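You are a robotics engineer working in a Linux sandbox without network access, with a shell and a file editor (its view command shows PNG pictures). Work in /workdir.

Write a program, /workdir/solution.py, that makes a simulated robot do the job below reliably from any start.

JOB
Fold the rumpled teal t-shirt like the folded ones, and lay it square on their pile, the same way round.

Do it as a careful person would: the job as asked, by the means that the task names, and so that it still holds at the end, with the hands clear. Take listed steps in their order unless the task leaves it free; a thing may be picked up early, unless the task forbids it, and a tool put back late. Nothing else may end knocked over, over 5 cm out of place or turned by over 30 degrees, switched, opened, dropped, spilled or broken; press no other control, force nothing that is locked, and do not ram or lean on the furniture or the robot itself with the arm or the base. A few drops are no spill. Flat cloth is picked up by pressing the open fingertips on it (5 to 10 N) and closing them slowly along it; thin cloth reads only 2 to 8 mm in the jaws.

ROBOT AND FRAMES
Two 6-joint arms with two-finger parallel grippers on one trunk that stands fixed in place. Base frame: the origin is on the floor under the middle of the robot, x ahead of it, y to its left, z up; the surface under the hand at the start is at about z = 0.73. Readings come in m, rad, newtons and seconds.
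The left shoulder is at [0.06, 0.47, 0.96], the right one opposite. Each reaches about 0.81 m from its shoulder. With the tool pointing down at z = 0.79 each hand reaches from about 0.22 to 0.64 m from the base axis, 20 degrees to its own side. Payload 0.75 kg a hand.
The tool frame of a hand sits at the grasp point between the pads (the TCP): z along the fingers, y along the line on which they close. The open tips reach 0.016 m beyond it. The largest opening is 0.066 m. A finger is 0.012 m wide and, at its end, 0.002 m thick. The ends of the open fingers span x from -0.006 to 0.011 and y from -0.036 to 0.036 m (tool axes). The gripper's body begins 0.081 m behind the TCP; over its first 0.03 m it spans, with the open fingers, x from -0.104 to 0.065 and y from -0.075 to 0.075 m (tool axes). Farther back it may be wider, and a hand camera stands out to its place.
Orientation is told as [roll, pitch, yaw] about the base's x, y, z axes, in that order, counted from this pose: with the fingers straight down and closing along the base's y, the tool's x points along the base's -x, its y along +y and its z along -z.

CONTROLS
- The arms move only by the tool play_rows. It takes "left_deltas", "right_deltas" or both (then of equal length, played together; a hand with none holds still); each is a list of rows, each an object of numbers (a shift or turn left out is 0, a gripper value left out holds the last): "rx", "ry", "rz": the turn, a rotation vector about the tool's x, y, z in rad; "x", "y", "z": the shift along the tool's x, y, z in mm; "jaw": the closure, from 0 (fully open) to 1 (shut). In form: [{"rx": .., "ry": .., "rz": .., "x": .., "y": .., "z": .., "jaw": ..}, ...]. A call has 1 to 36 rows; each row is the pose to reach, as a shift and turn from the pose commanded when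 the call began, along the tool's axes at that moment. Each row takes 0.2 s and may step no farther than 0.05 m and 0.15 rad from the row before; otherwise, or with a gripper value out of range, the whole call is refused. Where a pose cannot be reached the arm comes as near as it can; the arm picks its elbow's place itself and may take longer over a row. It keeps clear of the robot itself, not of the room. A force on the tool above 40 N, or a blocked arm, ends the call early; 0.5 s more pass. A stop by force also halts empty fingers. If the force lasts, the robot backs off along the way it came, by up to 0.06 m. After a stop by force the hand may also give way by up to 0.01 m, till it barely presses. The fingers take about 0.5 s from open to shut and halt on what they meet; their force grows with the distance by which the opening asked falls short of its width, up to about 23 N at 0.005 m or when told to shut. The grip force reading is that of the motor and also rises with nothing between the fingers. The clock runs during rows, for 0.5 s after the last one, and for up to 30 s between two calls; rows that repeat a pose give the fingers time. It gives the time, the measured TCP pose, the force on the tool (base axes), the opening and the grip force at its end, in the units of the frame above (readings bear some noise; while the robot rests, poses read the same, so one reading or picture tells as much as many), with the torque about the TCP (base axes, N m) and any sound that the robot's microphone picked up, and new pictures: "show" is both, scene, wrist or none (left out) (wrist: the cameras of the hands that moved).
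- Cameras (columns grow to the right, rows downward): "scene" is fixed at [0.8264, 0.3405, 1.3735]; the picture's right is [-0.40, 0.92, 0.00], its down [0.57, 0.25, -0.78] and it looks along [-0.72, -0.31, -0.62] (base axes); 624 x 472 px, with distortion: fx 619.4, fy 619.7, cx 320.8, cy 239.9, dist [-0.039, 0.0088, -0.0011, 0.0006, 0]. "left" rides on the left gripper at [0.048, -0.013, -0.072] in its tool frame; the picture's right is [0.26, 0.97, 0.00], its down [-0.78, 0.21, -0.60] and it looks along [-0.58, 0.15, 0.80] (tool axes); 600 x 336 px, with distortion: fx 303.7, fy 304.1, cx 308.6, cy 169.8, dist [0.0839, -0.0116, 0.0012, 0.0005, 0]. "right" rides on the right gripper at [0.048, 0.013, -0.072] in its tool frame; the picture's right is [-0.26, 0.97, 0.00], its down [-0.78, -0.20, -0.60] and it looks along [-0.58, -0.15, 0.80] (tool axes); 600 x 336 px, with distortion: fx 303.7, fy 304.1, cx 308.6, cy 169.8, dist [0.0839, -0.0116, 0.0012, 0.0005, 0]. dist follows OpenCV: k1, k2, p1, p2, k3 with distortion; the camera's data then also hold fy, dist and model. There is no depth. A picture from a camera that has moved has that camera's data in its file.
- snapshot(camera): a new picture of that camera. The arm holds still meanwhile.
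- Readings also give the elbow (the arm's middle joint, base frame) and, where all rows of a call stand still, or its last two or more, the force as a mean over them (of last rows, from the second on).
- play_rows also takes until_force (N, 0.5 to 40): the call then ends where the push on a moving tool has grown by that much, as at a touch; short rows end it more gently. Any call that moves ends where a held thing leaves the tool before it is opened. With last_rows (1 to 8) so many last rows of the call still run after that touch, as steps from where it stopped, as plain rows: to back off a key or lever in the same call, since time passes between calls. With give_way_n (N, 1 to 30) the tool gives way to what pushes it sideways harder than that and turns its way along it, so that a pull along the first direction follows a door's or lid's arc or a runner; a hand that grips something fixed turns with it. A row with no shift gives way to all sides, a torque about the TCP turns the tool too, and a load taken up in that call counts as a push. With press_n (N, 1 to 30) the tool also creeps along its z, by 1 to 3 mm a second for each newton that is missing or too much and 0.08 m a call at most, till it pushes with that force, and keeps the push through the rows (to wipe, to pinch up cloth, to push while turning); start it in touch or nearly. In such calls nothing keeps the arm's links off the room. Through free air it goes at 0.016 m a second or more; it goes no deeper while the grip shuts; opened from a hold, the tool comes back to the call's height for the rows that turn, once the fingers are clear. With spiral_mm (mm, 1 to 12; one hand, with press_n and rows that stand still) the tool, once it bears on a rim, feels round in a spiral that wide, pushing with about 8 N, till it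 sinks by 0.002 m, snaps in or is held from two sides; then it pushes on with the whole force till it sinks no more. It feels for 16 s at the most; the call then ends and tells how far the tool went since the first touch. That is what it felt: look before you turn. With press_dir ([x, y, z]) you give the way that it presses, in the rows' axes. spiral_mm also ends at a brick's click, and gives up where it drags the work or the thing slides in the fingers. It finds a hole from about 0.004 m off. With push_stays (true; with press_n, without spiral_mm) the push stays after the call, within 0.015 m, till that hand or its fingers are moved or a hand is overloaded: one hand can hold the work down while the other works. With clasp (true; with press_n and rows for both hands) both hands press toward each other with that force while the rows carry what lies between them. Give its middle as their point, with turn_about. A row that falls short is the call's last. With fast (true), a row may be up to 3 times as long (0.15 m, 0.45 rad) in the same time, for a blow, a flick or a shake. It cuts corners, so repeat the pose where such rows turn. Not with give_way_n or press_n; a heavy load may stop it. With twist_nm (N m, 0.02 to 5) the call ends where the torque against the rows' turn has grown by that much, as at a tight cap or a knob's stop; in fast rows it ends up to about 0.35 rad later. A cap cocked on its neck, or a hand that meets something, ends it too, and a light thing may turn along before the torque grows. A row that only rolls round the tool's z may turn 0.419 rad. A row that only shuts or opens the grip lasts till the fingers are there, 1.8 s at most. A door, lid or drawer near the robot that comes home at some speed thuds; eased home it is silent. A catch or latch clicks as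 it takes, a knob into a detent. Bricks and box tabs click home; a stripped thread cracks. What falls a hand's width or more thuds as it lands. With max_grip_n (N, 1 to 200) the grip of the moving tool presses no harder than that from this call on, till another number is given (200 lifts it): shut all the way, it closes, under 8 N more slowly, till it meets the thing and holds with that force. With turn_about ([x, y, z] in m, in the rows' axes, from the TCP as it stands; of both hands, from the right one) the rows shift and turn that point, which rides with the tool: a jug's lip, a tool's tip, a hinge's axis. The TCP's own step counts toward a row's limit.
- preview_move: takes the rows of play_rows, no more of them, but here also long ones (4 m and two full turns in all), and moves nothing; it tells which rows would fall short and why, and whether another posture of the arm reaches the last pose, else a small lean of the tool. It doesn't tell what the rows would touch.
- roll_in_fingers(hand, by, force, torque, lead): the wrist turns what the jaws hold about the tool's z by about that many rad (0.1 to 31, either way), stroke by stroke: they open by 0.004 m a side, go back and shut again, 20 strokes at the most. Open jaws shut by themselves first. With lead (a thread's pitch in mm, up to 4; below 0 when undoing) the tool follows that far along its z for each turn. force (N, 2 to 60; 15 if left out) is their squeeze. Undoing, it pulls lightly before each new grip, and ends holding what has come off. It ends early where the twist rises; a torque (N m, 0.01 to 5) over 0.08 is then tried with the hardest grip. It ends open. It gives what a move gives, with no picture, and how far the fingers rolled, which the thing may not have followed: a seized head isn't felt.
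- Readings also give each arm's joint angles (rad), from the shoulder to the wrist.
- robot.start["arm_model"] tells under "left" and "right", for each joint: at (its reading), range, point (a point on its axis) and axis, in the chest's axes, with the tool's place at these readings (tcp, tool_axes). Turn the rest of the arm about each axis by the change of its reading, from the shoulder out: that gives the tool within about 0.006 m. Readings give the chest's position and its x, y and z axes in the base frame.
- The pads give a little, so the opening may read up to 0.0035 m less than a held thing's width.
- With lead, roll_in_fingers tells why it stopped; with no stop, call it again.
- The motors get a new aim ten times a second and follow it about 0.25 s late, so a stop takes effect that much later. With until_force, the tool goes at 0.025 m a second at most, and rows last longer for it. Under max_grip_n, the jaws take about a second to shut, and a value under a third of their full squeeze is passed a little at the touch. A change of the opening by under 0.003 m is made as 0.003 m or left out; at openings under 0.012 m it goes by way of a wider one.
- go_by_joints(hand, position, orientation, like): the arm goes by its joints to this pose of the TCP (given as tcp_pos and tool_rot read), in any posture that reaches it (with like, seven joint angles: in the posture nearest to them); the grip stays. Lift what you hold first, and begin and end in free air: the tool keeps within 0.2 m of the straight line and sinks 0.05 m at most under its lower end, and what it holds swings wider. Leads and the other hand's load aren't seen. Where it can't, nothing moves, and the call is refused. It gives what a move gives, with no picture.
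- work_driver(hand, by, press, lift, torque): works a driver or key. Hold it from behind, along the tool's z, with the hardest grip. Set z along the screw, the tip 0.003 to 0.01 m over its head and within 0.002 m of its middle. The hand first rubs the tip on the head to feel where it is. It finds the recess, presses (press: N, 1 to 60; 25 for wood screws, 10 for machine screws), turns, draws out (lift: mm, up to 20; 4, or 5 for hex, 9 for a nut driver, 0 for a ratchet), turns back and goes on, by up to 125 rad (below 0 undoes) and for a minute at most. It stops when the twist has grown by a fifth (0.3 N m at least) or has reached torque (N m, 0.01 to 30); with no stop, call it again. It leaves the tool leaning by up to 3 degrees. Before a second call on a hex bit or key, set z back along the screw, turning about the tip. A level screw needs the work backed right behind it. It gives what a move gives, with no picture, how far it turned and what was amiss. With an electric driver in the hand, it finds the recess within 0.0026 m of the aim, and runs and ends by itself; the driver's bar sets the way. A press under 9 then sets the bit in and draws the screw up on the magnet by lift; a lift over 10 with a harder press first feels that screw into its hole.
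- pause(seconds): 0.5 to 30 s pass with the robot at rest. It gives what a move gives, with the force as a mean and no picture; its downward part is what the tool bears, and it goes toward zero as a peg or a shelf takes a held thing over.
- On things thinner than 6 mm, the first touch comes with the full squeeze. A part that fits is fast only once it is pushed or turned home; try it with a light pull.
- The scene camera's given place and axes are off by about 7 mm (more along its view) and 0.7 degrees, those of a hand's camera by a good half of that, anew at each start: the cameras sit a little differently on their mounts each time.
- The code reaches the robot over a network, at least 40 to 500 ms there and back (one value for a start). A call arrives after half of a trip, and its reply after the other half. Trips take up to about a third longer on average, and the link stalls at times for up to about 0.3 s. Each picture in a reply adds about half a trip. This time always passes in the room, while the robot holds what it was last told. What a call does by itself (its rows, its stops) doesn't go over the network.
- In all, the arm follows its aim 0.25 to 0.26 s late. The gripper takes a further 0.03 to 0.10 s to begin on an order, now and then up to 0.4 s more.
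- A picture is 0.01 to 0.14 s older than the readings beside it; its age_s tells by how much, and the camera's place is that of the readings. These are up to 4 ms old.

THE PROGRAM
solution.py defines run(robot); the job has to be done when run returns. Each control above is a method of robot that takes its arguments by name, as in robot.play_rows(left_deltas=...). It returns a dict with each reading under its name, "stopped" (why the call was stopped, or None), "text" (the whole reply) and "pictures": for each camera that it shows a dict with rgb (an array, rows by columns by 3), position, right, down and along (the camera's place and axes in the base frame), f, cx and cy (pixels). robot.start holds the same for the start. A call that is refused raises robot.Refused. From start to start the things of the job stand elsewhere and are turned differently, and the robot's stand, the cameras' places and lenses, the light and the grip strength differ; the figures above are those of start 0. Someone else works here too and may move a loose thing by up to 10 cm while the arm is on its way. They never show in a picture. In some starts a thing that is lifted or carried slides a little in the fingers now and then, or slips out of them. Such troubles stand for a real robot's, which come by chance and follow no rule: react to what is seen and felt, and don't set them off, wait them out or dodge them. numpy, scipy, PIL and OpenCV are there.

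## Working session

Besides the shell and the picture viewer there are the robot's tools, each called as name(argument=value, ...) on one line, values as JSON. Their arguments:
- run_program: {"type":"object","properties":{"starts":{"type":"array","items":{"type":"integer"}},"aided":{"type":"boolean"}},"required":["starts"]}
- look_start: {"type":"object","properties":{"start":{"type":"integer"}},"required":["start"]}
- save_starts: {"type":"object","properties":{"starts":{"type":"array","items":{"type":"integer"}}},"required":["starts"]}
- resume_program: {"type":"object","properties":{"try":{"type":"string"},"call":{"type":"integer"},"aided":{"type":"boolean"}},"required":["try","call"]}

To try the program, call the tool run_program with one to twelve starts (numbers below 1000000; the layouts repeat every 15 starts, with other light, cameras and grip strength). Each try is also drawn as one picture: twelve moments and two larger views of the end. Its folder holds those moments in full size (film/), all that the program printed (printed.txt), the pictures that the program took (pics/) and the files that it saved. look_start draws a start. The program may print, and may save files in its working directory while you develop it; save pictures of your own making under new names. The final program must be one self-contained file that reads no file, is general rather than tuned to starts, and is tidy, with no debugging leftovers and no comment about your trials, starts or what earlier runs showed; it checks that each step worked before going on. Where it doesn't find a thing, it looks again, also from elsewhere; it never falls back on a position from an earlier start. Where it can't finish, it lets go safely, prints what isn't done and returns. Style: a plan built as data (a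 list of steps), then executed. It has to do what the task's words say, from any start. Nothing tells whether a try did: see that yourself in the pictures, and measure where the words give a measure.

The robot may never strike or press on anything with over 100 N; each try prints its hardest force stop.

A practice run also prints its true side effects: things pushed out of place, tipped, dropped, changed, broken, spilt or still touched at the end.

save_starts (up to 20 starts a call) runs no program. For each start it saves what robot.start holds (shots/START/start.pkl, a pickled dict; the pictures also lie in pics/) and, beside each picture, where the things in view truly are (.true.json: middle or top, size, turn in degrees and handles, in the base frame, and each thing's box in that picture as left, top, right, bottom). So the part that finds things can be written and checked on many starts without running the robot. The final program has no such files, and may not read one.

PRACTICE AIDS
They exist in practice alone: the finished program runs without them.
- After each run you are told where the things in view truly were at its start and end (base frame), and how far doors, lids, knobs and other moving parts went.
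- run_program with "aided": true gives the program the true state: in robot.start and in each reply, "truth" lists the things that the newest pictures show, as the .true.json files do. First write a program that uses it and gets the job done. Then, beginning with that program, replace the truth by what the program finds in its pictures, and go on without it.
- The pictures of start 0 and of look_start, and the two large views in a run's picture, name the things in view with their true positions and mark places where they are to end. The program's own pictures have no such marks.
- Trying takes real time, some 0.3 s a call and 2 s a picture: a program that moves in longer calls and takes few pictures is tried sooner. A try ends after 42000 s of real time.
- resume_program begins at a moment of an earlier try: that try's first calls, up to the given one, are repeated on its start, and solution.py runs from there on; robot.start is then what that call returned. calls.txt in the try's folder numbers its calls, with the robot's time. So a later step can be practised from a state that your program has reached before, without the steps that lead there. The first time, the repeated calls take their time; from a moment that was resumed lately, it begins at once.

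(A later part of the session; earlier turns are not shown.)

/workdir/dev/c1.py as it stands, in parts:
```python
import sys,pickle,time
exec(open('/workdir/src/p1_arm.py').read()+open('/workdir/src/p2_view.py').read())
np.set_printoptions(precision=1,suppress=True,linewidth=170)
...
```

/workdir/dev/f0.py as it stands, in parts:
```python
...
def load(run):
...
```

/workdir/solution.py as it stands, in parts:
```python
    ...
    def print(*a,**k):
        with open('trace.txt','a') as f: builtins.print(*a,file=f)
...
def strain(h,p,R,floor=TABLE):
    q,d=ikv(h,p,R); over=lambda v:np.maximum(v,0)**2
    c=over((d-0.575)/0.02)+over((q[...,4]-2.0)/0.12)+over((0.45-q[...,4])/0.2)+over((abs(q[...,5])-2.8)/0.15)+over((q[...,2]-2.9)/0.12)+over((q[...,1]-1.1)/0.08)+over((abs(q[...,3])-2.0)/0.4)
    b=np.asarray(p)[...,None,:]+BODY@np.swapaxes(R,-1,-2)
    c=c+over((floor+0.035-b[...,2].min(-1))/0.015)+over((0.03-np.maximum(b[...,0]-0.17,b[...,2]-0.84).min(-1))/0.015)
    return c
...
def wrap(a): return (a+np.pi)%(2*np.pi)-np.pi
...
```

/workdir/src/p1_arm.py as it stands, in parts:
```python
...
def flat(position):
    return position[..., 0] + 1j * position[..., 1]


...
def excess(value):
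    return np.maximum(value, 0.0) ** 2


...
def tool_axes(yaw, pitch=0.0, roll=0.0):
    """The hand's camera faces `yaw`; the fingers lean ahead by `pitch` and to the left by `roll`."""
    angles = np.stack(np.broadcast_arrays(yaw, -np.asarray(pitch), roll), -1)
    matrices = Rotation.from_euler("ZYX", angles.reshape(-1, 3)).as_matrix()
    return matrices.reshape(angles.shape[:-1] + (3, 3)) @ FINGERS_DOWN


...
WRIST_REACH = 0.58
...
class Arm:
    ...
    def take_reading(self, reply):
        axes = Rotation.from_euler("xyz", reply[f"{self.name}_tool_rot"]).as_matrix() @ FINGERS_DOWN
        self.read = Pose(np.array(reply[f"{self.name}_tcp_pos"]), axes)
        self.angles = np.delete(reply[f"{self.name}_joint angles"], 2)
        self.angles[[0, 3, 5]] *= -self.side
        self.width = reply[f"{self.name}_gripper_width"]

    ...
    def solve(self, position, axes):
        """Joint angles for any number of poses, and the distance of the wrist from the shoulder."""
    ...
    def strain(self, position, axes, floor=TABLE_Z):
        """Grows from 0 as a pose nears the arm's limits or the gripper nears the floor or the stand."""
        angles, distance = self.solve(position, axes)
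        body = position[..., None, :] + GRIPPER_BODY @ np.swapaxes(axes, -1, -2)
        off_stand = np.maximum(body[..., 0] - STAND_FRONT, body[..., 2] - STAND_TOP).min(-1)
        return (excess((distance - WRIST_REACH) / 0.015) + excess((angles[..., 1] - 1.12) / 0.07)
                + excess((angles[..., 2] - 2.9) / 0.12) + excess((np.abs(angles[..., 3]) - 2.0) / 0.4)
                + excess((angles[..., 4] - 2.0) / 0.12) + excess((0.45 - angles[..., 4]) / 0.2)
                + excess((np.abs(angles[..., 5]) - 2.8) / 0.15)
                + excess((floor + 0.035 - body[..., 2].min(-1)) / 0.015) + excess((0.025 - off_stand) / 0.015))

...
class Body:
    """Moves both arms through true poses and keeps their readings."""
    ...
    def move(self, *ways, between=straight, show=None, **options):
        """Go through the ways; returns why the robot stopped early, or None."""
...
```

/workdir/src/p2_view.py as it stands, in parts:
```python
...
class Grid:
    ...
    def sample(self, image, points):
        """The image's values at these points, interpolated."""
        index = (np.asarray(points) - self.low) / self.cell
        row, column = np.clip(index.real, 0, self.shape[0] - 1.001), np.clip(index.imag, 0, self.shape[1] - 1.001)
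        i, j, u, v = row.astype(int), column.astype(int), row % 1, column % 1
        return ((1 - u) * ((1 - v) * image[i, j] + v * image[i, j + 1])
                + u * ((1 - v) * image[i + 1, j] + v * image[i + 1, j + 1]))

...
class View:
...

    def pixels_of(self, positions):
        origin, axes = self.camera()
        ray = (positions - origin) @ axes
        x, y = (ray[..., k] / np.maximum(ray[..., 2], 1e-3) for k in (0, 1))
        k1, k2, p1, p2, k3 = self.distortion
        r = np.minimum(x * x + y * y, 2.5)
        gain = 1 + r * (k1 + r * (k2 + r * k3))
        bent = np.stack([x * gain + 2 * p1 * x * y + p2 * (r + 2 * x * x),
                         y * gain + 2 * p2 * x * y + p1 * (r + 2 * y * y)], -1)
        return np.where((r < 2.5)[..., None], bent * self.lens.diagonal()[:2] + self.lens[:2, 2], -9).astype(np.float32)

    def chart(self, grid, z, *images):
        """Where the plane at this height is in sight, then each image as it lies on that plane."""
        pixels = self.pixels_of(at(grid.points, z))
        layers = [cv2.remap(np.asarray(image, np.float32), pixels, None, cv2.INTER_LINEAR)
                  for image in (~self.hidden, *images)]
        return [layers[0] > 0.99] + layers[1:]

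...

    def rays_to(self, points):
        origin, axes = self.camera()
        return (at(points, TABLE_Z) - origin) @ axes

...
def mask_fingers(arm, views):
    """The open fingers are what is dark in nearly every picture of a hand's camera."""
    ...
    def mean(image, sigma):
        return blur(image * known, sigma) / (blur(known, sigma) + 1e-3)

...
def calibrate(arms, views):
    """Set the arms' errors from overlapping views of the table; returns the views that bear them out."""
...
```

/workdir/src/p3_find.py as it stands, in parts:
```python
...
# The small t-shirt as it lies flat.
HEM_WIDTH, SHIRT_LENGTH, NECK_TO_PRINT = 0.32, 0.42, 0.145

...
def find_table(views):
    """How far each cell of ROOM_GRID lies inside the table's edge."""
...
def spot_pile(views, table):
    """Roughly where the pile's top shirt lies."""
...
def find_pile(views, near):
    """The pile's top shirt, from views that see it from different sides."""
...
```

View /workdir/runs/009_start1/film.png

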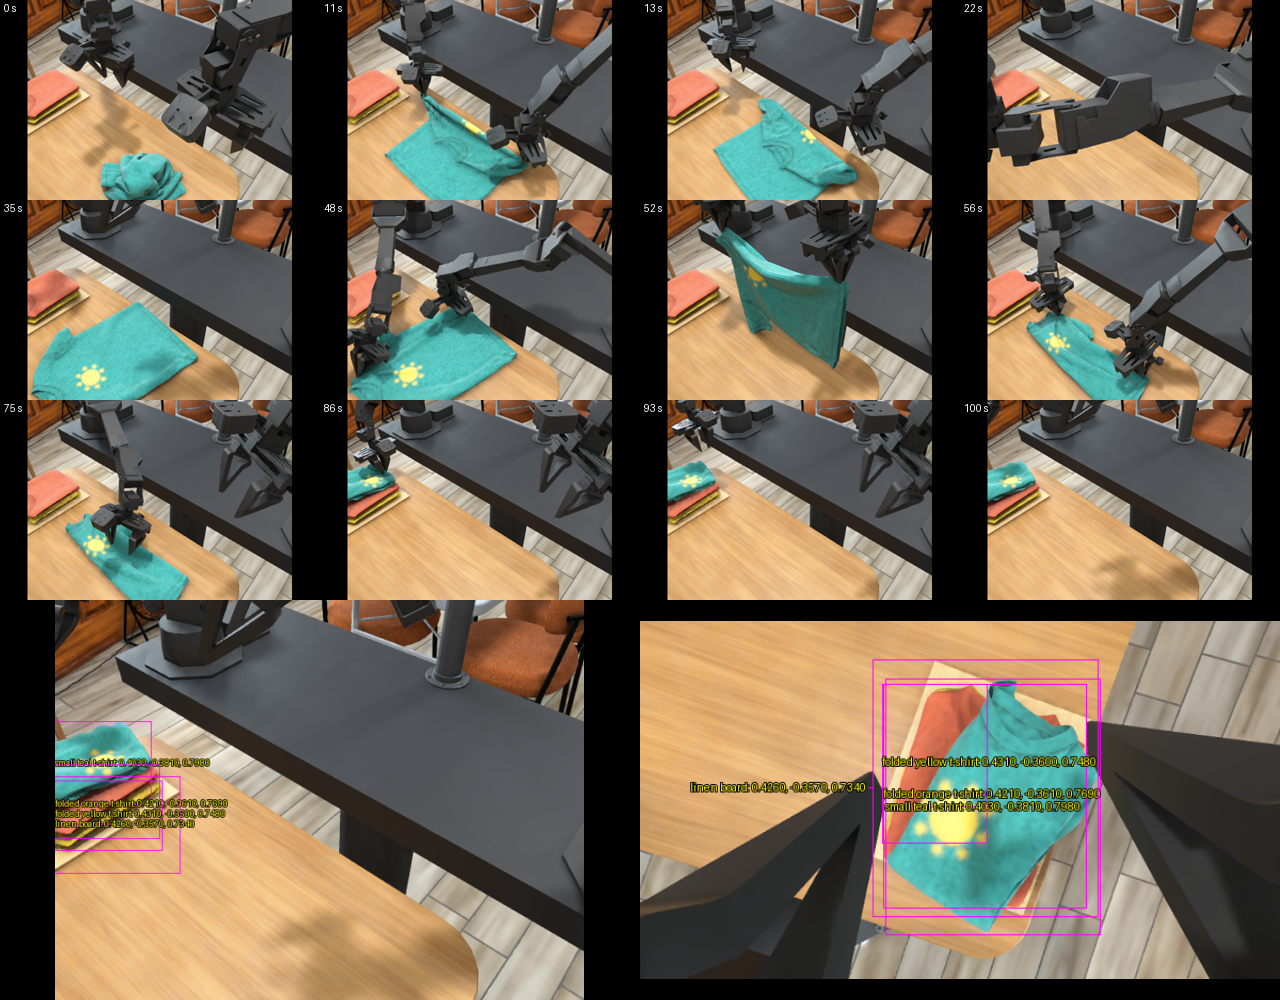

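```bash
cd /workdir; sed -i 's/HEM_WIDTH, SHIRT_LENGTH, NECK_TO_PRINT = 0.32, 0.42, 0.145/HEM_WIDTH, SHIRT_LENGTH, NECK_TO_PRINT = 0.32, 0.43, 0.146/' src/p3_find.py
python - <<'E'
import re
s=open('/workdir/src/p2_view.py').read()
s=s.replace('''    def pixels_of(self, positions):
        origin, axes = self.camera()
        ray = (positions - origin) @ axes
        x, y =''','''    def pixels_of(self, ray):
        x, y =''')
s=s.replace('''        pixels = self.pixels_of(at(grid.points, z))''','''        pixels = self.pixels_of(self.rays_to(grid.points, z))''')
s=s.replace('''    def rays_to(self, points):
        origin, axes = self.camera()
        return (at(points, TABLE_Z) - origin) @ axes''','''    def rays_to(self, points, z=TABLE_Z):
        origin, axes = self.camera()
        return (at(points, z) - origin) @ axes''')
open('/workdir/src/p2_view.py','w').write(s)
E
cat > src/p4_plan.py <<'E'


# ---------------------------------------------------------------- choosing poses

# Postures for looking, the same for both hands but mirrored: x, y, z, yaw, pitch, roll.
OVERVIEWS = [(0.48, 0.14, 1.15, 0.6, -0.6, -0.6), (0.4, 0.3, 1.2, 0.4, -0.4, -0.4), (0.28, 0.29, 1.2, 0.7, -0.7, -0.3)]
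SURVEY = [(0.3, 0.27, 1.15, 1.8, -0.8, -0.5), (0.53, 0.24, 1.05, 1.8, -0.8, 0.5), (0.38, 0.15, 1.25, 0.8, -0.5, -0.6),
          (0.41, 0.13, 0.98, -0.5, -0.4, -0.6), (0.5, 0.2, 0.98, -1.0, -0.3, 0.5), (0.37, 0.13, 1.25, -2.7, -0.9, 0.5),
          (0.57, 0.25, 0.98, -2.3, -0.1, 0.4), (0.54, 0.13, 0.98, -2.7, -0.2, 0.3), (0.29, 0.22, 1.15, 2.4, -0.8, -0.6),
          (0.54, 0.29, 0.98, -2.6, 0.1, 0.0)]


def posture(arm, x, y, z, yaw, pitch, roll):
    return Pose(np.array([x, y * arm.side, z]), tool_axes(yaw * arm.side, pitch, roll * arm.side))


def vantage(sample, points, z, earlier):
    """A pose from which the camera of a sample view sees these points whole, sharply and from a new side."""
    arm, random = sample.arm, np.random.default_rng(len(earlier))
    yaw, pitch, roll, distance, across, down = random.uniform(
        (-np.pi, -1.0, -0.7, 0.25, -0.25, -0.25), (np.pi, 0.6, 0.7, 0.6, 0.25, 0.05), (30000, 6)).T
    axes = tool_axes(yaw, pitch, roll)
    camera = axes @ sample.mount.axes
    sight = np.einsum("nij,nj->ni", camera, at(across + 1j * down, 1.0))
    origin = at(points.mean(), z) - distance[:, None] * sight
    position = origin - axes @ sample.mount.position
    free = np.pad(~arm.fingers[1:-1, 1:-1], 1).astype(np.uint8)
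    margin = cv2.remap(cv2.distanceTransform(free, cv2.DIST_L2, 3),
                       sample.pixels_of((at(points, z) - origin[:, None]) @ camera), None, cv2.INTER_NEAREST)
    slant = flat(sight) / -sight[:, 2]
    cost = (arm.strain(position, axes, 0.88) + excess((0.97 - position[:, 2]) / 0.02) + excess((position[:, 0] - 0.72) / 0.03)
            + excess(-position[:, 1] * arm.side / 0.03) + excess((18 - margin) / 6).sum(1)
            + 5 * distance + np.abs(slant) ** 2 + 0.03 * ((arm.solve(position, axes)[0] - arm.angles) ** 2).sum(1))
    for view in earlier:
        ray = at(points.mean(), z) - view.camera().position
        cost += 4 * np.exp(-np.abs(slant - flat(ray) / -ray[2]) ** 2 / 0.4 ** 2)
    return Pose(position[cost.argmin()], axes[cost.argmin()])
E
cat > src/p5_job.py <<'E'


# ---------------------------------------------------------------- the job

def corners_of(folded, margin=0.0):
    local = np.array([1, 1, -1, -1]) * (folded.length / 2 + margin) + np.array([1j, -1j, -1j, 1j]) * (folded.width / 2 + margin)
    return folded.middle + folded.collar * local


class Job:
    def __init__(self, robot):
        self.body = Body(robot)
        self.arms = self.body.arms
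        self.samples = {}
        self.table = self.pile = self.cloth = None

    def view_from(self, poses):
        self.body.move(Way(poses, JAW_SPAN), Way(poses), between=by_joints, show="wrist")
        views = self.body.views()
        self.samples.update((view.arm, view) for view in views)
        return views

    def views_from(self, postures):
        return [view for numbers in postures for view in self.view_from({arm: posture(arm, *numbers) for arm in self.arms})]

    def nearest_arm(self, point):
        return min(self.arms, key=lambda arm: abs(flat(arm.shoulder) - point))

    def close_views(self, points, z, count, earlier=()):
        arm, views = self.nearest_arm(points.mean()), list(earlier)
        for _ in range(count):
            views += self.view_from({arm: vantage(self.samples[arm], points, z, views)})
        return views

    def survey(self):
        views = self.views_from(sorted(SURVEY + OVERVIEWS, key=lambda numbers: self.arms[0].solve(*posture(self.arms[0], *numbers))[0][5]))
        for arm in self.arms:
            mask_fingers(arm, views)
        self.agreeing = calibrate(self.arms, views)
        self.table = find_table(views)
        self.surveyed = views
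        near = spot_pile(views, self.table)
        self.views_from(OVERVIEWS[-1:])
        self.pile_views = self.close_views(near + 0.14 * np.exp(0.25j * np.pi * np.arange(8)), TABLE_Z + 0.05, 3)
        self.pile = find_pile(self.pile_views, near)
E
cat > dev/wrap.py <<'E'


# ==== development wrapper
import os, pickle, time, builtins
np.set_printoptions(precision=3, suppress=True, linewidth=160)
START = int(os.getcwd().split('start')[-1].split('_')[0]) if 'start' in os.getcwd() else 0
T0 = time.time()
def trace(*a):
    with open('trace.txt', 'a') as f: builtins.print(*a, file=f)
class Logged:
    def __init__(s, robot):
        s.r, s.start, s.Refused, s.log, s.tag, s.arms = robot, robot.start, robot.Refused, [dict(robot.start, tag='start')], '', ()
    def play_rows(s, **k):
        o = s.r.play_rows(**k); n = len(k.get('left_deltas') or k.get('right_deltas'))
        s.log.append(dict(o, tag=s.tag, goal={a.name: tuple(a.goal) for a in s.arms}))
        extra = [f'{k}:{v}' for k, v in o.items() if not any(k.endswith(e) for e in ('_tcp_pos','_tool_rot','_force',' force','_moment','_width',' angles','_elbow','z of','position','axes','truth','pictures','text','time_s')) and v is not None]
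        trace(f"[{len(s.log)-1}] {s.tag} n={n} t={o.get('time_s')} real={time.time()-T0:.0f}", *[f"{a.name[0]}:{a.goal.position} e={(np.array(o[a.name+'_tcp_pos'])-a.command.position)*1000} F={o[a.name+'_ft_force']} w={o[a.name+'_gripper_width']}" for a in s.arms if a.name+'_deltas' in k], *extra, *[x for x in o.get('pictures') or {}])
        return o
def save(job, robot):
    pickle.dump(robot.log, open('log.pkl', 'wb'))
    pickle.dump(dict(errors=[a.errors for a in job.arms], fingers=[a.fingers for a in job.arms], table=job.table, pile=job.pile and tuple(job.pile)), open('state.pkl', 'wb'))
E
cat > dev/x1.py <<'E'
def run(robot):
    robot = Logged(robot); job = Job(robot); robot.arms = job.arms
    try:
        job.survey()
        print(len(job.agreeing), job.pile and np.round(job.pile, 3), os.path.exists('/workdir/dev/err_31.pkl'))
    finally: save(job, robot)
E
cat > dev/mk.sh <<'E'
#!/bin/bash
cd /workdir; cat src/p*.py dev/wrap.py "${@/#/dev/}" > solution.py
E
dev/mk.sh x1.py
cat > dev/dry.py <<'E'
# dry run of solution.py against an ideal arm; pictures are stale
import sys,pickle,os,numpy as np
from scipy.spatial.transform import Rotation as Rot
class Fake:
    Refused=Exception
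    def __init__(s,g,start):
        s.g=g; s.start=start; s.arms={n:g['Arm'](n,k) for n,k in (('left',1),('right',-1))}
        for a in s.arms.values(): a.take_reading(start)
        s.p={n:a.read for n,a in s.arms.items()}; s.t=0; s.w={n:0.066 for n in s.arms}; s.bad=0; s.quiet=False
    def play_rows(s,**k):
        g=s.g; n=0
        for h,a in s.arms.items():
            rows=k.get(h+'_deltas')
            if not rows: continue
            assert len(rows)<=36
            p0,R0=s.p[h]; last=s.p[h]; ql=a.solve(*last)[0]
            for i,r in enumerate(rows):
                p=p0+R0@np.array([r[x] for x in 'xyz'])/1000; R=R0@g['turn']([r['r'+x] for x in 'xyz']); lim=3 if k.get('fast') else 1
                if np.linalg.norm(p-last[0])>0.05*lim or Rot.from_matrix(last[1].T@R).magnitude()>0.15*lim: print('   REFUSED',h,i)
                q,d=a.solve(p,R)
                if d>0.602 or q[1]>1.22 or q[2]>3.1 or abs(q[3])>3.05 or q[4]>2.19 or abs(q[5])>3.05 or abs(q-ql).max()>0.6: print('   BAD row',h,i,p.round(3),q.round(2),round(d,3)); s.bad+=1
                last=(p,R); ql=q; s.w[h]=max(0.066*(1-r['jaw']),0.003)
            s.p[h]=last; n=len(rows)
        s.t+=0.2*n+0.7
        o={k:v for k,v in s.start.items() if k!='arm_model'}; o['time_s']=round(s.t,1); o['stopped']=None
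        for h,(p,R) in s.p.items():
            o[h+'_tcp_pos']=list(p); o[h+'_tool_rot']=list(Rot.from_matrix(R@g['FINGERS_DOWN']).as_euler('xyz')); o[h+'_gripper_width']=s.w[h]
            q=s.arms[h].solve(p,R)[0].copy(); q[[0,3,5]]*=-s.arms[h].side; o[h+'_joint angles']=list(np.insert(q,2,0))
        o['pictures']={h:s.start['pictures'][h] for h in s.arms if h+'_deltas' in k} if k.get('show') else {}
        return o
if __name__=='__main__':
    os.chdir('/tmp'); g={}; exec(open('/workdir/solution.py').read(),g)
    f=Fake(g,pickle.load(open('/workdir/shots/1/start.pkl','rb'))); job=g['Job'](f)
    v=job.views_from(sorted(g['SURVEY']+g['OVERVIEWS'],key=lambda n:job.arms[0].solve(*g['posture'](job.arms[0],*n))[0][5])); print(f.t)
    for a in job.arms: g['mask_fingers'](a,v)
    job.views_from(g['OVERVIEWS'][-1:])
    for near in (0.4-0.55j,0.45-0.31j,0.79-0.36j):
        for v in job.close_views(near+0.14*np.exp(0.25j*np.pi*np.arange(8)),0.78,3): print(job.arms[1].goal.position)
    print(f.t)
E
python dev/dry.py
```

```text
35.099999999999994
[-0.406 -0.402  0.957]
[-0.406 -0.402  0.957]
[-0.406 -0.402  0.957]
   BAD row right 1 [-0.433 -0.519  1.036] [-2.81  0.91  0.38 -0.78  2.19 -1.74] 0.603
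   BAD row right 2 [-0.419 -0.558  1.045] [-2.76  0.92  0.29 -0.7   2.27 -1.74] 0.605
   BAD row right 3 [-0.401 -0.596  1.055] [-2.7   0.93  0.2  -0.61  2.35 -1.75] 0.606
   BAD row right 4 [-0.401 -0.596  1.055] [-2.7   0.93  0.2  -0.61  2.35 -1.75] 0.606
   BAD row right 0 [-0.387 -0.613  1.065] [-2.64  0.92  0.2  -0.69  2.38 -1.67] 0.606
   BAD row right 1 [-0.371 -0.63   1.076] [-2.58  0.92  0.2  -0.78  2.42 -1.58] 0.606
   BAD row right 2 [-0.355 -0.648  1.086] [-2.52  0.91  0.2  -0.86  2.46 -1.5 ] 0.606
   BAD row right 3 [-0.337 -0.664  1.096] [-2.46  0.91  0.2  -0.94  2.49 -1.42] 0.606
   BAD row right 4 [-0.337 -0.664  1.096] [-2.46  0.91  0.2  -0.94  2.49 -1.42] 0.606
[-0.337 -0.664  1.096]
[-0.337 -0.664  1.096]
[-0.337 -0.664  1.096]
   BAD row right 0 [-0.316 -0.704  1.096] [-2.36  0.9   0.22 -0.93  2.48 -1.42] 0.606
   BAD row right 1 [-0.29  -0.742  1.095] [-2.26  0.89  0.25 -0.92  2.47 -1.42] 0.606
   BAD row right 2 [-0.261 -0.776  1.095] [-2.15  0.88  0.27 -0.91  2.46 -1.42] 0.605
   BAD row right 3 [-0.228 -0.808  1.094] [-2.05  0.86  0.3  -0.89  2.45 -1.42] 0.605
   BAD row right 4 [-0.192 -0.835  1.093] [-1.95  0.85  0.32 -0.88  2.44 -1.42] 0.605
   BAD row right 5 [-0.154 -0.859  1.092] [-1.85  0.84  0.35 -0.87  2.43 -1.42] 0.604
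   BAD row right 6 [-0.113 -0.879  1.091] [-1.74  0.83  0.38 -0.86  2.42 -1.42] 0.603
   BAD row right 7 [-0.07  -0.895  1.09 ] [-1.64  0.82  0.4  -0.85  2.41 -1.42] 0.603
   BAD row right 8 [-0.026 -0.906  1.089] [-1.54  0.81  0.43 -0.84  2.4  -1.42] 0.602
   BAD row right 9 [ 0.019 -0.912  1.088] [-1.43  0.8   0.45 -0.83  2.39 -1.42] 0.601
   BAD row right 10 [ 0.064 -0.913  1.087] [-1.33  0.79  0.48 -0.82  2.37 -1.42] 0.6
   BAD row right 11 [ 0.11  -0.91   1.085] [-1.23  0.77  0.5  -0.81  2.36 -1.42] 0.599
   BAD row right 12 [ 0.155 -0.902  1.084] [-1.12  0.76  0.53 -0.8   2.35 -1.42] 0.597
   BAD row right 13 [ 0.198 -0.889  1.083] [-1.02  0.75  0.55 -0.79  2.34 -1.42] 0.596
   BAD row right 14 [ 0.24  -0.872  1.081] [-0.92  0.74  0.58 -0.77  2.33 -1.42] 0.595
   BAD row right 15 [ 0.28  -0.851  1.08 ] [-0.82  0.73  0.61 -0.76  2.32 -1.42] 0.593
   BAD row right 16 [ 0.317 -0.826  1.078] [-0.71  0.72  0.63 -0.75  2.31 -1.42] 0.592
   BAD row right 17 [ 0.352 -0.796  1.076] [-0.61  0.71  0.66 -0.74  2.3  -1.42] 0.59
   BAD row right 18 [ 0.383 -0.764  1.074] [-0.51  0.7   0.68 -0.73  2.29 -1.42] 0.588
   BAD row right 19 [ 0.41  -0.728  1.073] [-0.4   0.68  0.71 -0.72  2.28 -1.42] 0.586
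   BAD row right 20 [ 0.434 -0.69   1.071] [-0.3   0.67  0.73 -0.71  2.27 -1.42] 0.584
   BAD row right 21 [ 0.453 -0.65   1.069] [-0.2   0.66  0.76 -0.7   2.26 -1.42] 0.582
   BAD row right 22 [ 0.468 -0.608  1.067] [-0.09  0.65  0.78 -0.69  2.25 -1.42] 0.58
   BAD row right 23 [ 0.478 -0.565  1.065] [ 0.01  0.64  0.81 -0.68  2.24 -1.42] 0.578
   BAD row right 24 [ 0.483 -0.521  1.063] [ 0.11  0.63  0.84 -0.66  2.22 -1.42] 0.575
   BAD row right 25 [ 0.484 -0.477  1.061] [ 0.22  0.62  0.86 -0.65  2.21 -1.42] 0.573
   BAD row right 26 [ 0.481 -0.433  1.059] [ 0.32  0.6   0.89 -0.64  2.2  -1.42] 0.57
   BAD row right 27 [ 0.472 -0.39   1.056] [ 0.42  0.59  0.91 -0.63  2.19 -1.42] 0.567
[ 0.221 -0.192  1.255]
[ 0.221 -0.192  1.255]
[ 0.221 -0.192  1.255]
93.10000000000001
```

```bash
cd /workdir; python - <<'E'
s=open('dev/dry.py').read()
s=s.replace("""        o['pictures']={h:s.start['pictures'][h] for h in s.arms if h+'_deltas' in k} if k.get('show') else {}
""","""        o['pictures']={}
        for h,a in s.arms.items():
            if k.get('show') and h+'_deltas' in k:
                P=dict(s.start['pictures'][h]); M=s.p[h][1]@a.read.axes.T
                P['position']=s.p[h][0]+M@(P['position']-a.read.position)
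                for x in ('right','down','along'): P[x]=M@P[x]
                o['pictures'][h]=P
""")
open('dev/dry.py','w').write(s)
s=open('src/p1_arm.py').read()
s=s.replace("""        return (excess((distance - WRIST_REACH) / 0.015) + excess((angles[..., 1] - 1.12) / 0.07)
""","""        return (excess((distance - WRIST_REACH) / 0.015) + excess((np.abs(angles[..., 0]) - 1.6) / 0.2)
                + excess((angles[..., 1] - 1.12) / 0.07)
""")
open('src/p1_arm.py','w').write(s)
E
dev/mk.sh x1.py; python dev/dry.py
```

```text
35.099999999999994
[ 0.503 -0.388  1.1  ]
[ 0.503 -0.388  1.1  ]
[ 0.503 -0.388  1.1  ]
[ 0.547 -0.448  1.1  ]
[ 0.547 -0.448  1.1  ]
[ 0.547 -0.448  1.1  ]
[ 0.591 -0.202  1.092]
[ 0.591 -0.202  1.092]
[ 0.591 -0.202  1.092]
76.1
```

run_program(starts=[105,106,107,108,109,110,111,112,113,114,115,116], aided=true)

```text
start 105: the program ran to its end; ended at 75 s after 17 calls; force stops 0; side effects: none; picture: runs/011_start105/film.png
truly, at the start (base frame, m): small teal t-shirt middle [0.417, 0.136, 0.762], its own corners (two of the hem, then the upper outer ends) [[0.346, 0.1, 0.731], [0.409, 0.137, 0.731], [0.502, 0.066, 0.731], [0.335, 0.184, 0.731]], the middle of its top edge [0.503, 0.15, 0.735], 20% lying open
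truly, at the end (base frame, m): small teal t-shirt middle [0.417, 0.136, 0.762], its own corners (two of the hem, then the upper outer ends) [[0.346, 0.1, 0.731], [0.409, 0.137, 0.731], [0.502, 0.066, 0.731], [0.335, 0.184, 0.731]], the middle of its top edge [0.503, 0.15, 0.735], 20% lying open; folded orange t-shirt middle [0.772, -0.237, 0.769], turned -40.0 degrees; folded yellow t-shirt middle [0.776, -0.223, 0.748], turned -43.0 degrees; linen board middle [0.772, -0.23, 0.734], turned -42.0 degrees
truly, parts that move: coffee mill drawer slides from 0 (shut) to 70 (open) mm: -0 at the start, -0 to -0 on the way, -0 at the end
26 [0.766-0.24j  0.643+0.766j 0.174+0.j    0.214+0.j    0.783+0.j   ] True

start 106: the program ran to its end; ended at 77 s after 17 calls; force stops 0; side effects: none; picture: runs/011_start106/film.png
truly, at the start (base frame, m): small teal t-shirt middle [0.434, 0.141, 0.762], its own corners (two of the hem, then the upper outer ends) [[0.355, 0.149, 0.731], [0.428, 0.145, 0.731], [0.468, 0.035, 0.731], [0.392, 0.225, 0.731]], the middle of its top edge [0.514, 0.105, 0.735], 21% lying open; folded orange t-shirt middle [0.421, -0.362, 0.769], turned -91.0 degrees; folded yellow t-shirt middle [0.431, -0.36, 0.748], turned -94.0 degrees; linen board middle [0.426, -0.357, 0.734], turned -92.0 degrees
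truly, at the end (base frame, m): small teal t-shirt middle [0.434, 0.141, 0.762], its own corners (two of the hem, then the upper outer ends) [[0.355, 0.149, 0.731], [0.428, 0.145, 0.731], [0.468, 0.035, 0.731], [0.392, 0.225, 0.731]], the middle of its top edge [0.514, 0.105, 0.735], 21% lying open; folded orange t-shirt middle [0.421, -0.362, 0.769], turned -91.0 degrees; folded yellow t-shirt middle [0.431, -0.36, 0.748], turned -94.0 degrees; linen board middle [0.426, -0.357, 0.734], turned -92.0 degrees
truly, parts that move: coffee mill drawer slides from 0 (shut) to 70 (open) mm: -0 at the start, -0 to -0 on the way, -0 at the end
26 [0.421-0.362j 1.   -0.026j 0.175+0.j    0.216+0.j    0.779+0.j   ] True

start 107: the program ran to its end; ended at 83 s after 17 calls; force stops 0; side effects: none; picture: runs/011_start107/film.png
truly, at the start (base frame, m): small teal t-shirt middle [0.329, -0.015, 0.762], its own corners (two of the hem, then the upper outer ends) [[0.251, -0.007, 0.731], [0.323, -0.011, 0.731], [0.362, -0.121, 0.731], [0.288, 0.07, 0.731]], the middle of its top edge [0.408, -0.051, 0.735], 21% lying open; folded orange t-shirt middle [0.37, -0.51, 0.769], turned -89.0 degrees; folded yellow t-shirt middle [0.38, -0.505, 0.748], turned -91.0 degrees; linen board middle [0.375, -0.505, 0.734], turned -90.0 degrees
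truly, at the end (base frame, m): small teal t-shirt middle [0.329, -0.015, 0.762], its own corners (two of the hem, then the upper outer ends) [[0.251, -0.007, 0.731], [0.323, -0.011, 0.731], [0.362, -0.121, 0.731], [0.288, 0.07, 0.731]], the middle of its top edge [0.408, -0.051, 0.735], 21% lying open; folded orange t-shirt middle [0.37, -0.51, 0.769], turned -89.0 degrees
truly, parts that move: coffee mill drawer slides from 0 (shut) to 70 (open) mm: -0 at the start, -0 to -0 on the way, -0 at the end
26 [0.37 -0.507j 0.999+0.052j 0.173+0.j    0.215+0.j    0.779+0.j   ] True

start 108: the program crashed; ended at 64 s after 14 calls; force stops 0; side effects: none; picture: runs/011_start108/film.png
truly, at the start (base frame, m): small teal t-shirt middle [0.379, 0.023, 0.762], its own corners (two of the hem, then the upper outer ends) [[0.301, 0.007, 0.731], [0.371, 0.025, 0.731], [0.442, -0.068, 0.731], [0.313, 0.091, 0.731]], the middle of its top edge [0.465, 0.013, 0.735], 21% lying open; folded orange t-shirt middle [0.409, -0.518, 0.769], turned -89.0 degrees; folded yellow t-shirt middle [0.419, -0.514, 0.748], turned -91.0 degrees; linen board middle [0.414, -0.513, 0.734], turned -90.0 degrees
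truly, at the end (base frame, m): small teal t-shirt middle [0.379, 0.023, 0.762], its own corners (two of the hem, then the upper outer ends) [[0.301, 0.007, 0.731], [0.371, 0.025, 0.731], [0.442, -0.068, 0.731], [0.313, 0.091, 0.731]], the middle of its top edge [0.465, 0.013, 0.735], 21% lying open
truly, parts that move: pepper mill crank turns from 0 (shut) to 360 (open) degrees: 0 at the start, 0 to 0 on the way, 0 at the end; coffee mill drawer slides from 0 (shut) to 70 (open) mm: -0 at the start, -0 to -0 on the way, -0 at the end; coffee mill crank turns from 0 (shut) to 360 (open) degrees: -0 at the start, -0 to -0 on the way, -0 at the end
Traceback (most recent call last):
  File "solution.py", line 821, in run
    job.survey()
    ~~~~~~~~~~^^
  File "solution.py", line 795, in survey
    self.pile_views = self.close_views(near + 0.14 * np.exp(0.25j * np.pi * np.arange(8)), TABLE_Z + 0.05, 3)
                                       ~~~~~^~~~~~~~~~~~~~~~~~~~~~~~~~~~~~~~~~~~~~~~~~~~~
TypeError: unsupported operand type(s) for +: 'NoneType' and 'complex'

start 109: the program ran to its end; ended at 87 s after 17 calls; force stops 0; side effects: none; picture: runs/011_start109/film.png
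truly, at the start (base frame, m): small teal t-shirt middle [0.448, -0.013, 0.762], its own corners (two of the hem, then the upper outer ends) [[0.386, -0.063, 0.731], [0.441, -0.014, 0.731], [0.546, -0.064, 0.731], [0.359, 0.017, 0.731]], the middle of its top edge [0.529, 0.017, 0.735], 21% lying open
truly, at the end (base frame, m): small teal t-shirt middle [0.448, -0.013, 0.762], its own corners (two of the hem, then the upper outer ends) [[0.386, -0.063, 0.731], [0.441, -0.014, 0.731], [0.546, -0.064, 0.731], [0.359, 0.017, 0.731]], the middle of its top edge [0.529, 0.017, 0.735], 21% lying open; folded orange t-shirt middle [0.793, -0.356, 0.769], turned -45.0 degrees; folded yellow t-shirt middle [0.798, -0.347, 0.748], turned -48.0 degrees; linen board middle [0.794, -0.349, 0.734], turned -46.0 degrees
truly, parts that move: coffee mill drawer slides from 0 (shut) to 70 (open) mm: -0 at the start, -0 to -0 on the way, -0 at the end
26 [0.796-0.357j 0.695+0.719j 0.175+0.j    0.215+0.j    0.783+0.j   ] True

start 110: the program ran to its end; ended at 78 s after 17 calls; force stops 0; side effects: none; picture: runs/011_start110/film.png
truly, at the start (base frame, m): small teal t-shirt middle [0.391, 0.019, 0.762], its own corners (two of the hem, then the upper outer ends) [[0.316, -0.006, 0.731], [0.384, 0.02, 0.731], [0.465, -0.064, 0.731], [0.319, 0.079, 0.731]], the middle of its top edge [0.478, 0.018, 0.735], 21% lying open; folded orange t-shirt middle [0.378, -0.513, 0.769], turned -88.0 degrees; folded yellow t-shirt middle [0.388, -0.508, 0.748], turned -91.0 degrees; linen board middle [0.383, -0.508, 0.734], turned -89.0 degrees
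truly, at the end (base frame, m): small teal t-shirt middle [0.391, 0.019, 0.762], its own corners (two of the hem, then the upper outer ends) [[0.316, -0.006, 0.731], [0.384, 0.02, 0.731], [0.465, -0.064, 0.731], [0.319, 0.079, 0.731]], the middle of its top edge [0.478, 0.018, 0.735], 21% lying open; folded orange t-shirt middle [0.378, -0.513, 0.769], turned -88.0 degrees; folded yellow t-shirt middle [0.388, -0.508, 0.748], turned -91.0 degrees; linen board middle [0.383, -0.508, 0.734], turned -89.0 degrees
truly, parts that move: coffee mill drawer slides from 0 (shut) to 70 (open) mm: -0 at the start, -0 to -0 on the way, -0 at the end
26 [0.385-0.511j 0.999+0.044j 0.176+0.j    0.216+0.j    0.783+0.j   ] True

start 111: the program ran to its end; ended at 76 s after 17 calls; force stops 0; side effects: none; picture: runs/011_start111/film.png
truly, at the start (base frame, m): small teal t-shirt middle [0.402, 0.015, 0.762], its own corners (two of the hem, then the upper outer ends) [[0.325, 0.035, 0.731], [0.396, 0.02, 0.731], [0.419, -0.094, 0.731], [0.373, 0.105, 0.731]], the middle of its top edge [0.475, -0.032, 0.735], 21% lying open; folded orange t-shirt middle [0.381, -0.511, 0.769], turned -91.0 degrees; folded yellow t-shirt middle [0.391, -0.509, 0.748], turned -94.0 degrees; linen board middle [0.386, -0.507, 0.734], turned -92.0 degrees
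truly, at the end (base frame, m): small teal t-shirt middle [0.402, 0.015, 0.762], its own corners (two of the hem, then the upper outer ends) [[0.325, 0.035, 0.731], [0.396, 0.02, 0.731], [0.419, -0.094, 0.731], [0.373, 0.105, 0.731]], the middle of its top edge [0.475, -0.032, 0.735], 21% lying open; folded orange t-shirt middle [0.381, -0.511, 0.769], turned -91.0 degrees; folded yellow t-shirt middle [0.391, -0.509, 0.748], turned -94.0 degrees; linen board middle [0.386, -0.507, 0.734], turned -92.0 degrees
truly, parts that move: coffee mill drawer slides from 0 (shut) to 70 (open) mm: -0 at the start, -0 to -0 on the way, -0 at the end
26 [0.372-0.516j 1.   -0.017j 0.175+0.j    0.215+0.j    0.783+0.j   ] True

start 112: the program ran to its end; ended at 80 s after 18 calls; force stops 0; side effects: none; picture: runs/011_start112/film.png
truly, at the start (base frame, m): small teal t-shirt middle [0.47, -0.016, 0.762], its own corners (two of the hem, then the upper outer ends) [[0.445, -0.091, 0.731], [0.464, -0.021, 0.731], [0.58, -0.005, 0.731], [0.378, -0.039, 0.731]], the middle of its top edge [0.521, 0.054, 0.735], 21% lying open
truly, at the end (base frame, m): small teal t-shirt middle [0.47, -0.016, 0.762], its own corners (two of the hem, then the upper outer ends) [[0.445, -0.091, 0.731], [0.464, -0.021, 0.731], [0.58, -0.005, 0.731], [0.378, -0.039, 0.731]], the middle of its top edge [0.521, 0.054, 0.735], 21% lying open; folded orange t-shirt middle [0.781, -0.375, 0.769], turned -43.0 degrees; folded yellow t-shirt middle [0.785, -0.365, 0.748], turned -46.0 degrees; linen board middle [0.781, -0.368, 0.734], turned -44.0 degrees
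truly, parts that move: coffee mill drawer slides from 0 (shut) to 70 (open) mm: -0 at the start, -0 to -0 on the way, -0 at the end; pepper mill crank turns from 0 (shut) to 360 (open) degrees: 0 at the start, 0 to 0 on the way, 0 at the end
26 [0.775-0.378j 0.676+0.737j 0.174+0.j    0.216+0.j    0.783+0.j   ] True

start 113: the program ran to its end; ended at 83 s after 17 calls; force stops 0; side effects: none; picture: runs/011_start113/film.png
truly, at the start (base frame, m): small teal t-shirt middle [0.351, 0.192, 0.762], its own corners (two of the hem, then the upper outer ends) [[0.275, 0.168, 0.731], [0.343, 0.194, 0.731], [0.422, 0.108, 0.731], [0.279, 0.253, 0.731]], the middle of its top edge [0.437, 0.19, 0.735], 21% lying open; folded orange t-shirt middle [0.37, -0.31, 0.769], turned -89.0 degrees; folded yellow t-shirt middle [0.38, -0.305, 0.748], turned -91.0 degrees; linen board middle [0.375, -0.305, 0.734], turned -90.0 degrees
truly, at the end (base frame, m): small teal t-shirt middle [0.351, 0.192, 0.762], its own corners (two of the hem, then the upper outer ends) [[0.275, 0.168, 0.731], [0.343, 0.194, 0.731], [0.422, 0.108, 0.731], [0.279, 0.253, 0.731]], the middle of its top edge [0.437, 0.19, 0.735], 21% lying open; folded orange t-shirt middle [0.37, -0.31, 0.769], turned -89.0 degrees; folded yellow t-shirt middle [0.38, -0.305, 0.748], turned -91.0 degrees; linen board middle [0.375, -0.305, 0.734], turned -90.0 degrees
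truly, parts that move: coffee mill drawer slides from 0 (shut) to 70 (open) mm: -0 at the start, -0 to -0 on the way, -0 at the end
26 [0.37 -0.309j 0.999+0.035j 0.174+0.j    0.212+0.j    0.783+0.j   ] True

start 114: the program ran to its end; ended at 85 s after 17 calls; force stops 0; side effects: none; picture: runs/011_start114/film.png
truly, at the start (base frame, m): small teal t-shirt middle [0.415, 0.014, 0.762], its own corners (two of the hem, then the upper outer ends) [[0.336, 0.024, 0.731], [0.409, 0.018, 0.731], [0.445, -0.093, 0.731], [0.375, 0.1, 0.731]], the middle of its top edge [0.493, -0.024, 0.735], 21% lying open; folded orange t-shirt middle [0.374, -0.509, 0.769], turned -94.0 degrees
truly, at the end (base frame, m): small teal t-shirt middle [0.415, 0.014, 0.762], its own corners (two of the hem, then the upper outer ends) [[0.336, 0.024, 0.731], [0.409, 0.018, 0.731], [0.445, -0.093, 0.731], [0.375, 0.1, 0.731]], the middle of its top edge [0.493, -0.024, 0.735], 21% lying open; folded orange t-shirt middle [0.374, -0.509, 0.769], turned -94.0 degrees; folded yellow t-shirt middle [0.384, -0.51, 0.748], turned -96.0 degrees; linen board middle [0.38, -0.505, 0.734], turned -95.0 degrees
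truly, parts that move: coffee mill drawer slides from 0 (shut) to 70 (open) mm: -0 at the start, -0 to -0 on the way, -0 at the end
26 [0.378-0.506j 0.999-0.035j 0.178+0.j    0.217+0.j    0.779+0.j   ] True

start 115: the program ran to its end; ended at 83 s after 17 calls; force stops 0; side effects: none; picture: runs/011_start115/film.png
truly, at the start (base frame, m): small teal t-shirt middle [0.431, 0.09, 0.762], its own corners (two of the hem, then the upper outer ends) [[0.356, 0.118, 0.731], [0.426, 0.096, 0.731], [0.436, -0.02, 0.731], [0.412, 0.183, 0.731]], the middle of its top edge [0.498, 0.036, 0.735], 21% lying open; folded orange t-shirt middle [0.479, -0.411, 0.769], turned -93.0 degrees; folded yellow t-shirt middle [0.489, -0.411, 0.748], turned -95.0 degrees; linen board middle [0.484, -0.407, 0.734], turned -94.0 degrees
truly, at the end (base frame, m): small teal t-shirt middle [0.431, 0.09, 0.762], its own corners (two of the hem, then the upper outer ends) [[0.356, 0.118, 0.731], [0.426, 0.096, 0.731], [0.436, -0.02, 0.731], [0.412, 0.183, 0.731]], the middle of its top edge [0.498, 0.036, 0.735], 21% lying open; folded orange t-shirt middle [0.479, -0.411, 0.769], turned -93.0 degrees; folded yellow t-shirt middle [0.489, -0.411, 0.748], turned -95.0 degrees; linen board middle [0.484, -0.407, 0.734], turned -94.0 degrees
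26 [0.476-0.413j 0.999-0.052j 0.175+0.j    0.213+0.j    0.783+0.j   ] True

start 116: the program ran to its end; ended at 78 s after 17 calls; force stops 0; side effects: none; picture: runs/011_start116/film.png
truly, at the start (base frame, m): small teal t-shirt middle [0.495, 0.141, 0.762], its own corners (two of the hem, then the upper outer ends) [[0.424, 0.105, 0.731], [0.488, 0.141, 0.731], [0.58, 0.07, 0.731], [0.414, 0.19, 0.731]], the middle of its top edge [0.581, 0.153, 0.735], 21% lying open; folded orange t-shirt middle [0.442, -0.314, 0.769], turned -91.0 degrees; folded yellow t-shirt middle [0.452, -0.313, 0.748], turned -94.0 degrees; linen board middle [0.448, -0.31, 0.734], turned -93.0 degrees
truly, at the end (base frame, m): small teal t-shirt middle [0.495, 0.141, 0.762], its own corners (two of the hem, then the upper outer ends) [[0.424, 0.105, 0.731], [0.488, 0.141, 0.731], [0.58, 0.07, 0.731], [0.414, 0.19, 0.731]], the middle of its top edge [0.581, 0.153, 0.735], 21% lying open
26 [0.437-0.319j 1.   -0.026j 0.173+0.j    0.214+0.j    0.783+0.j   ] True
```

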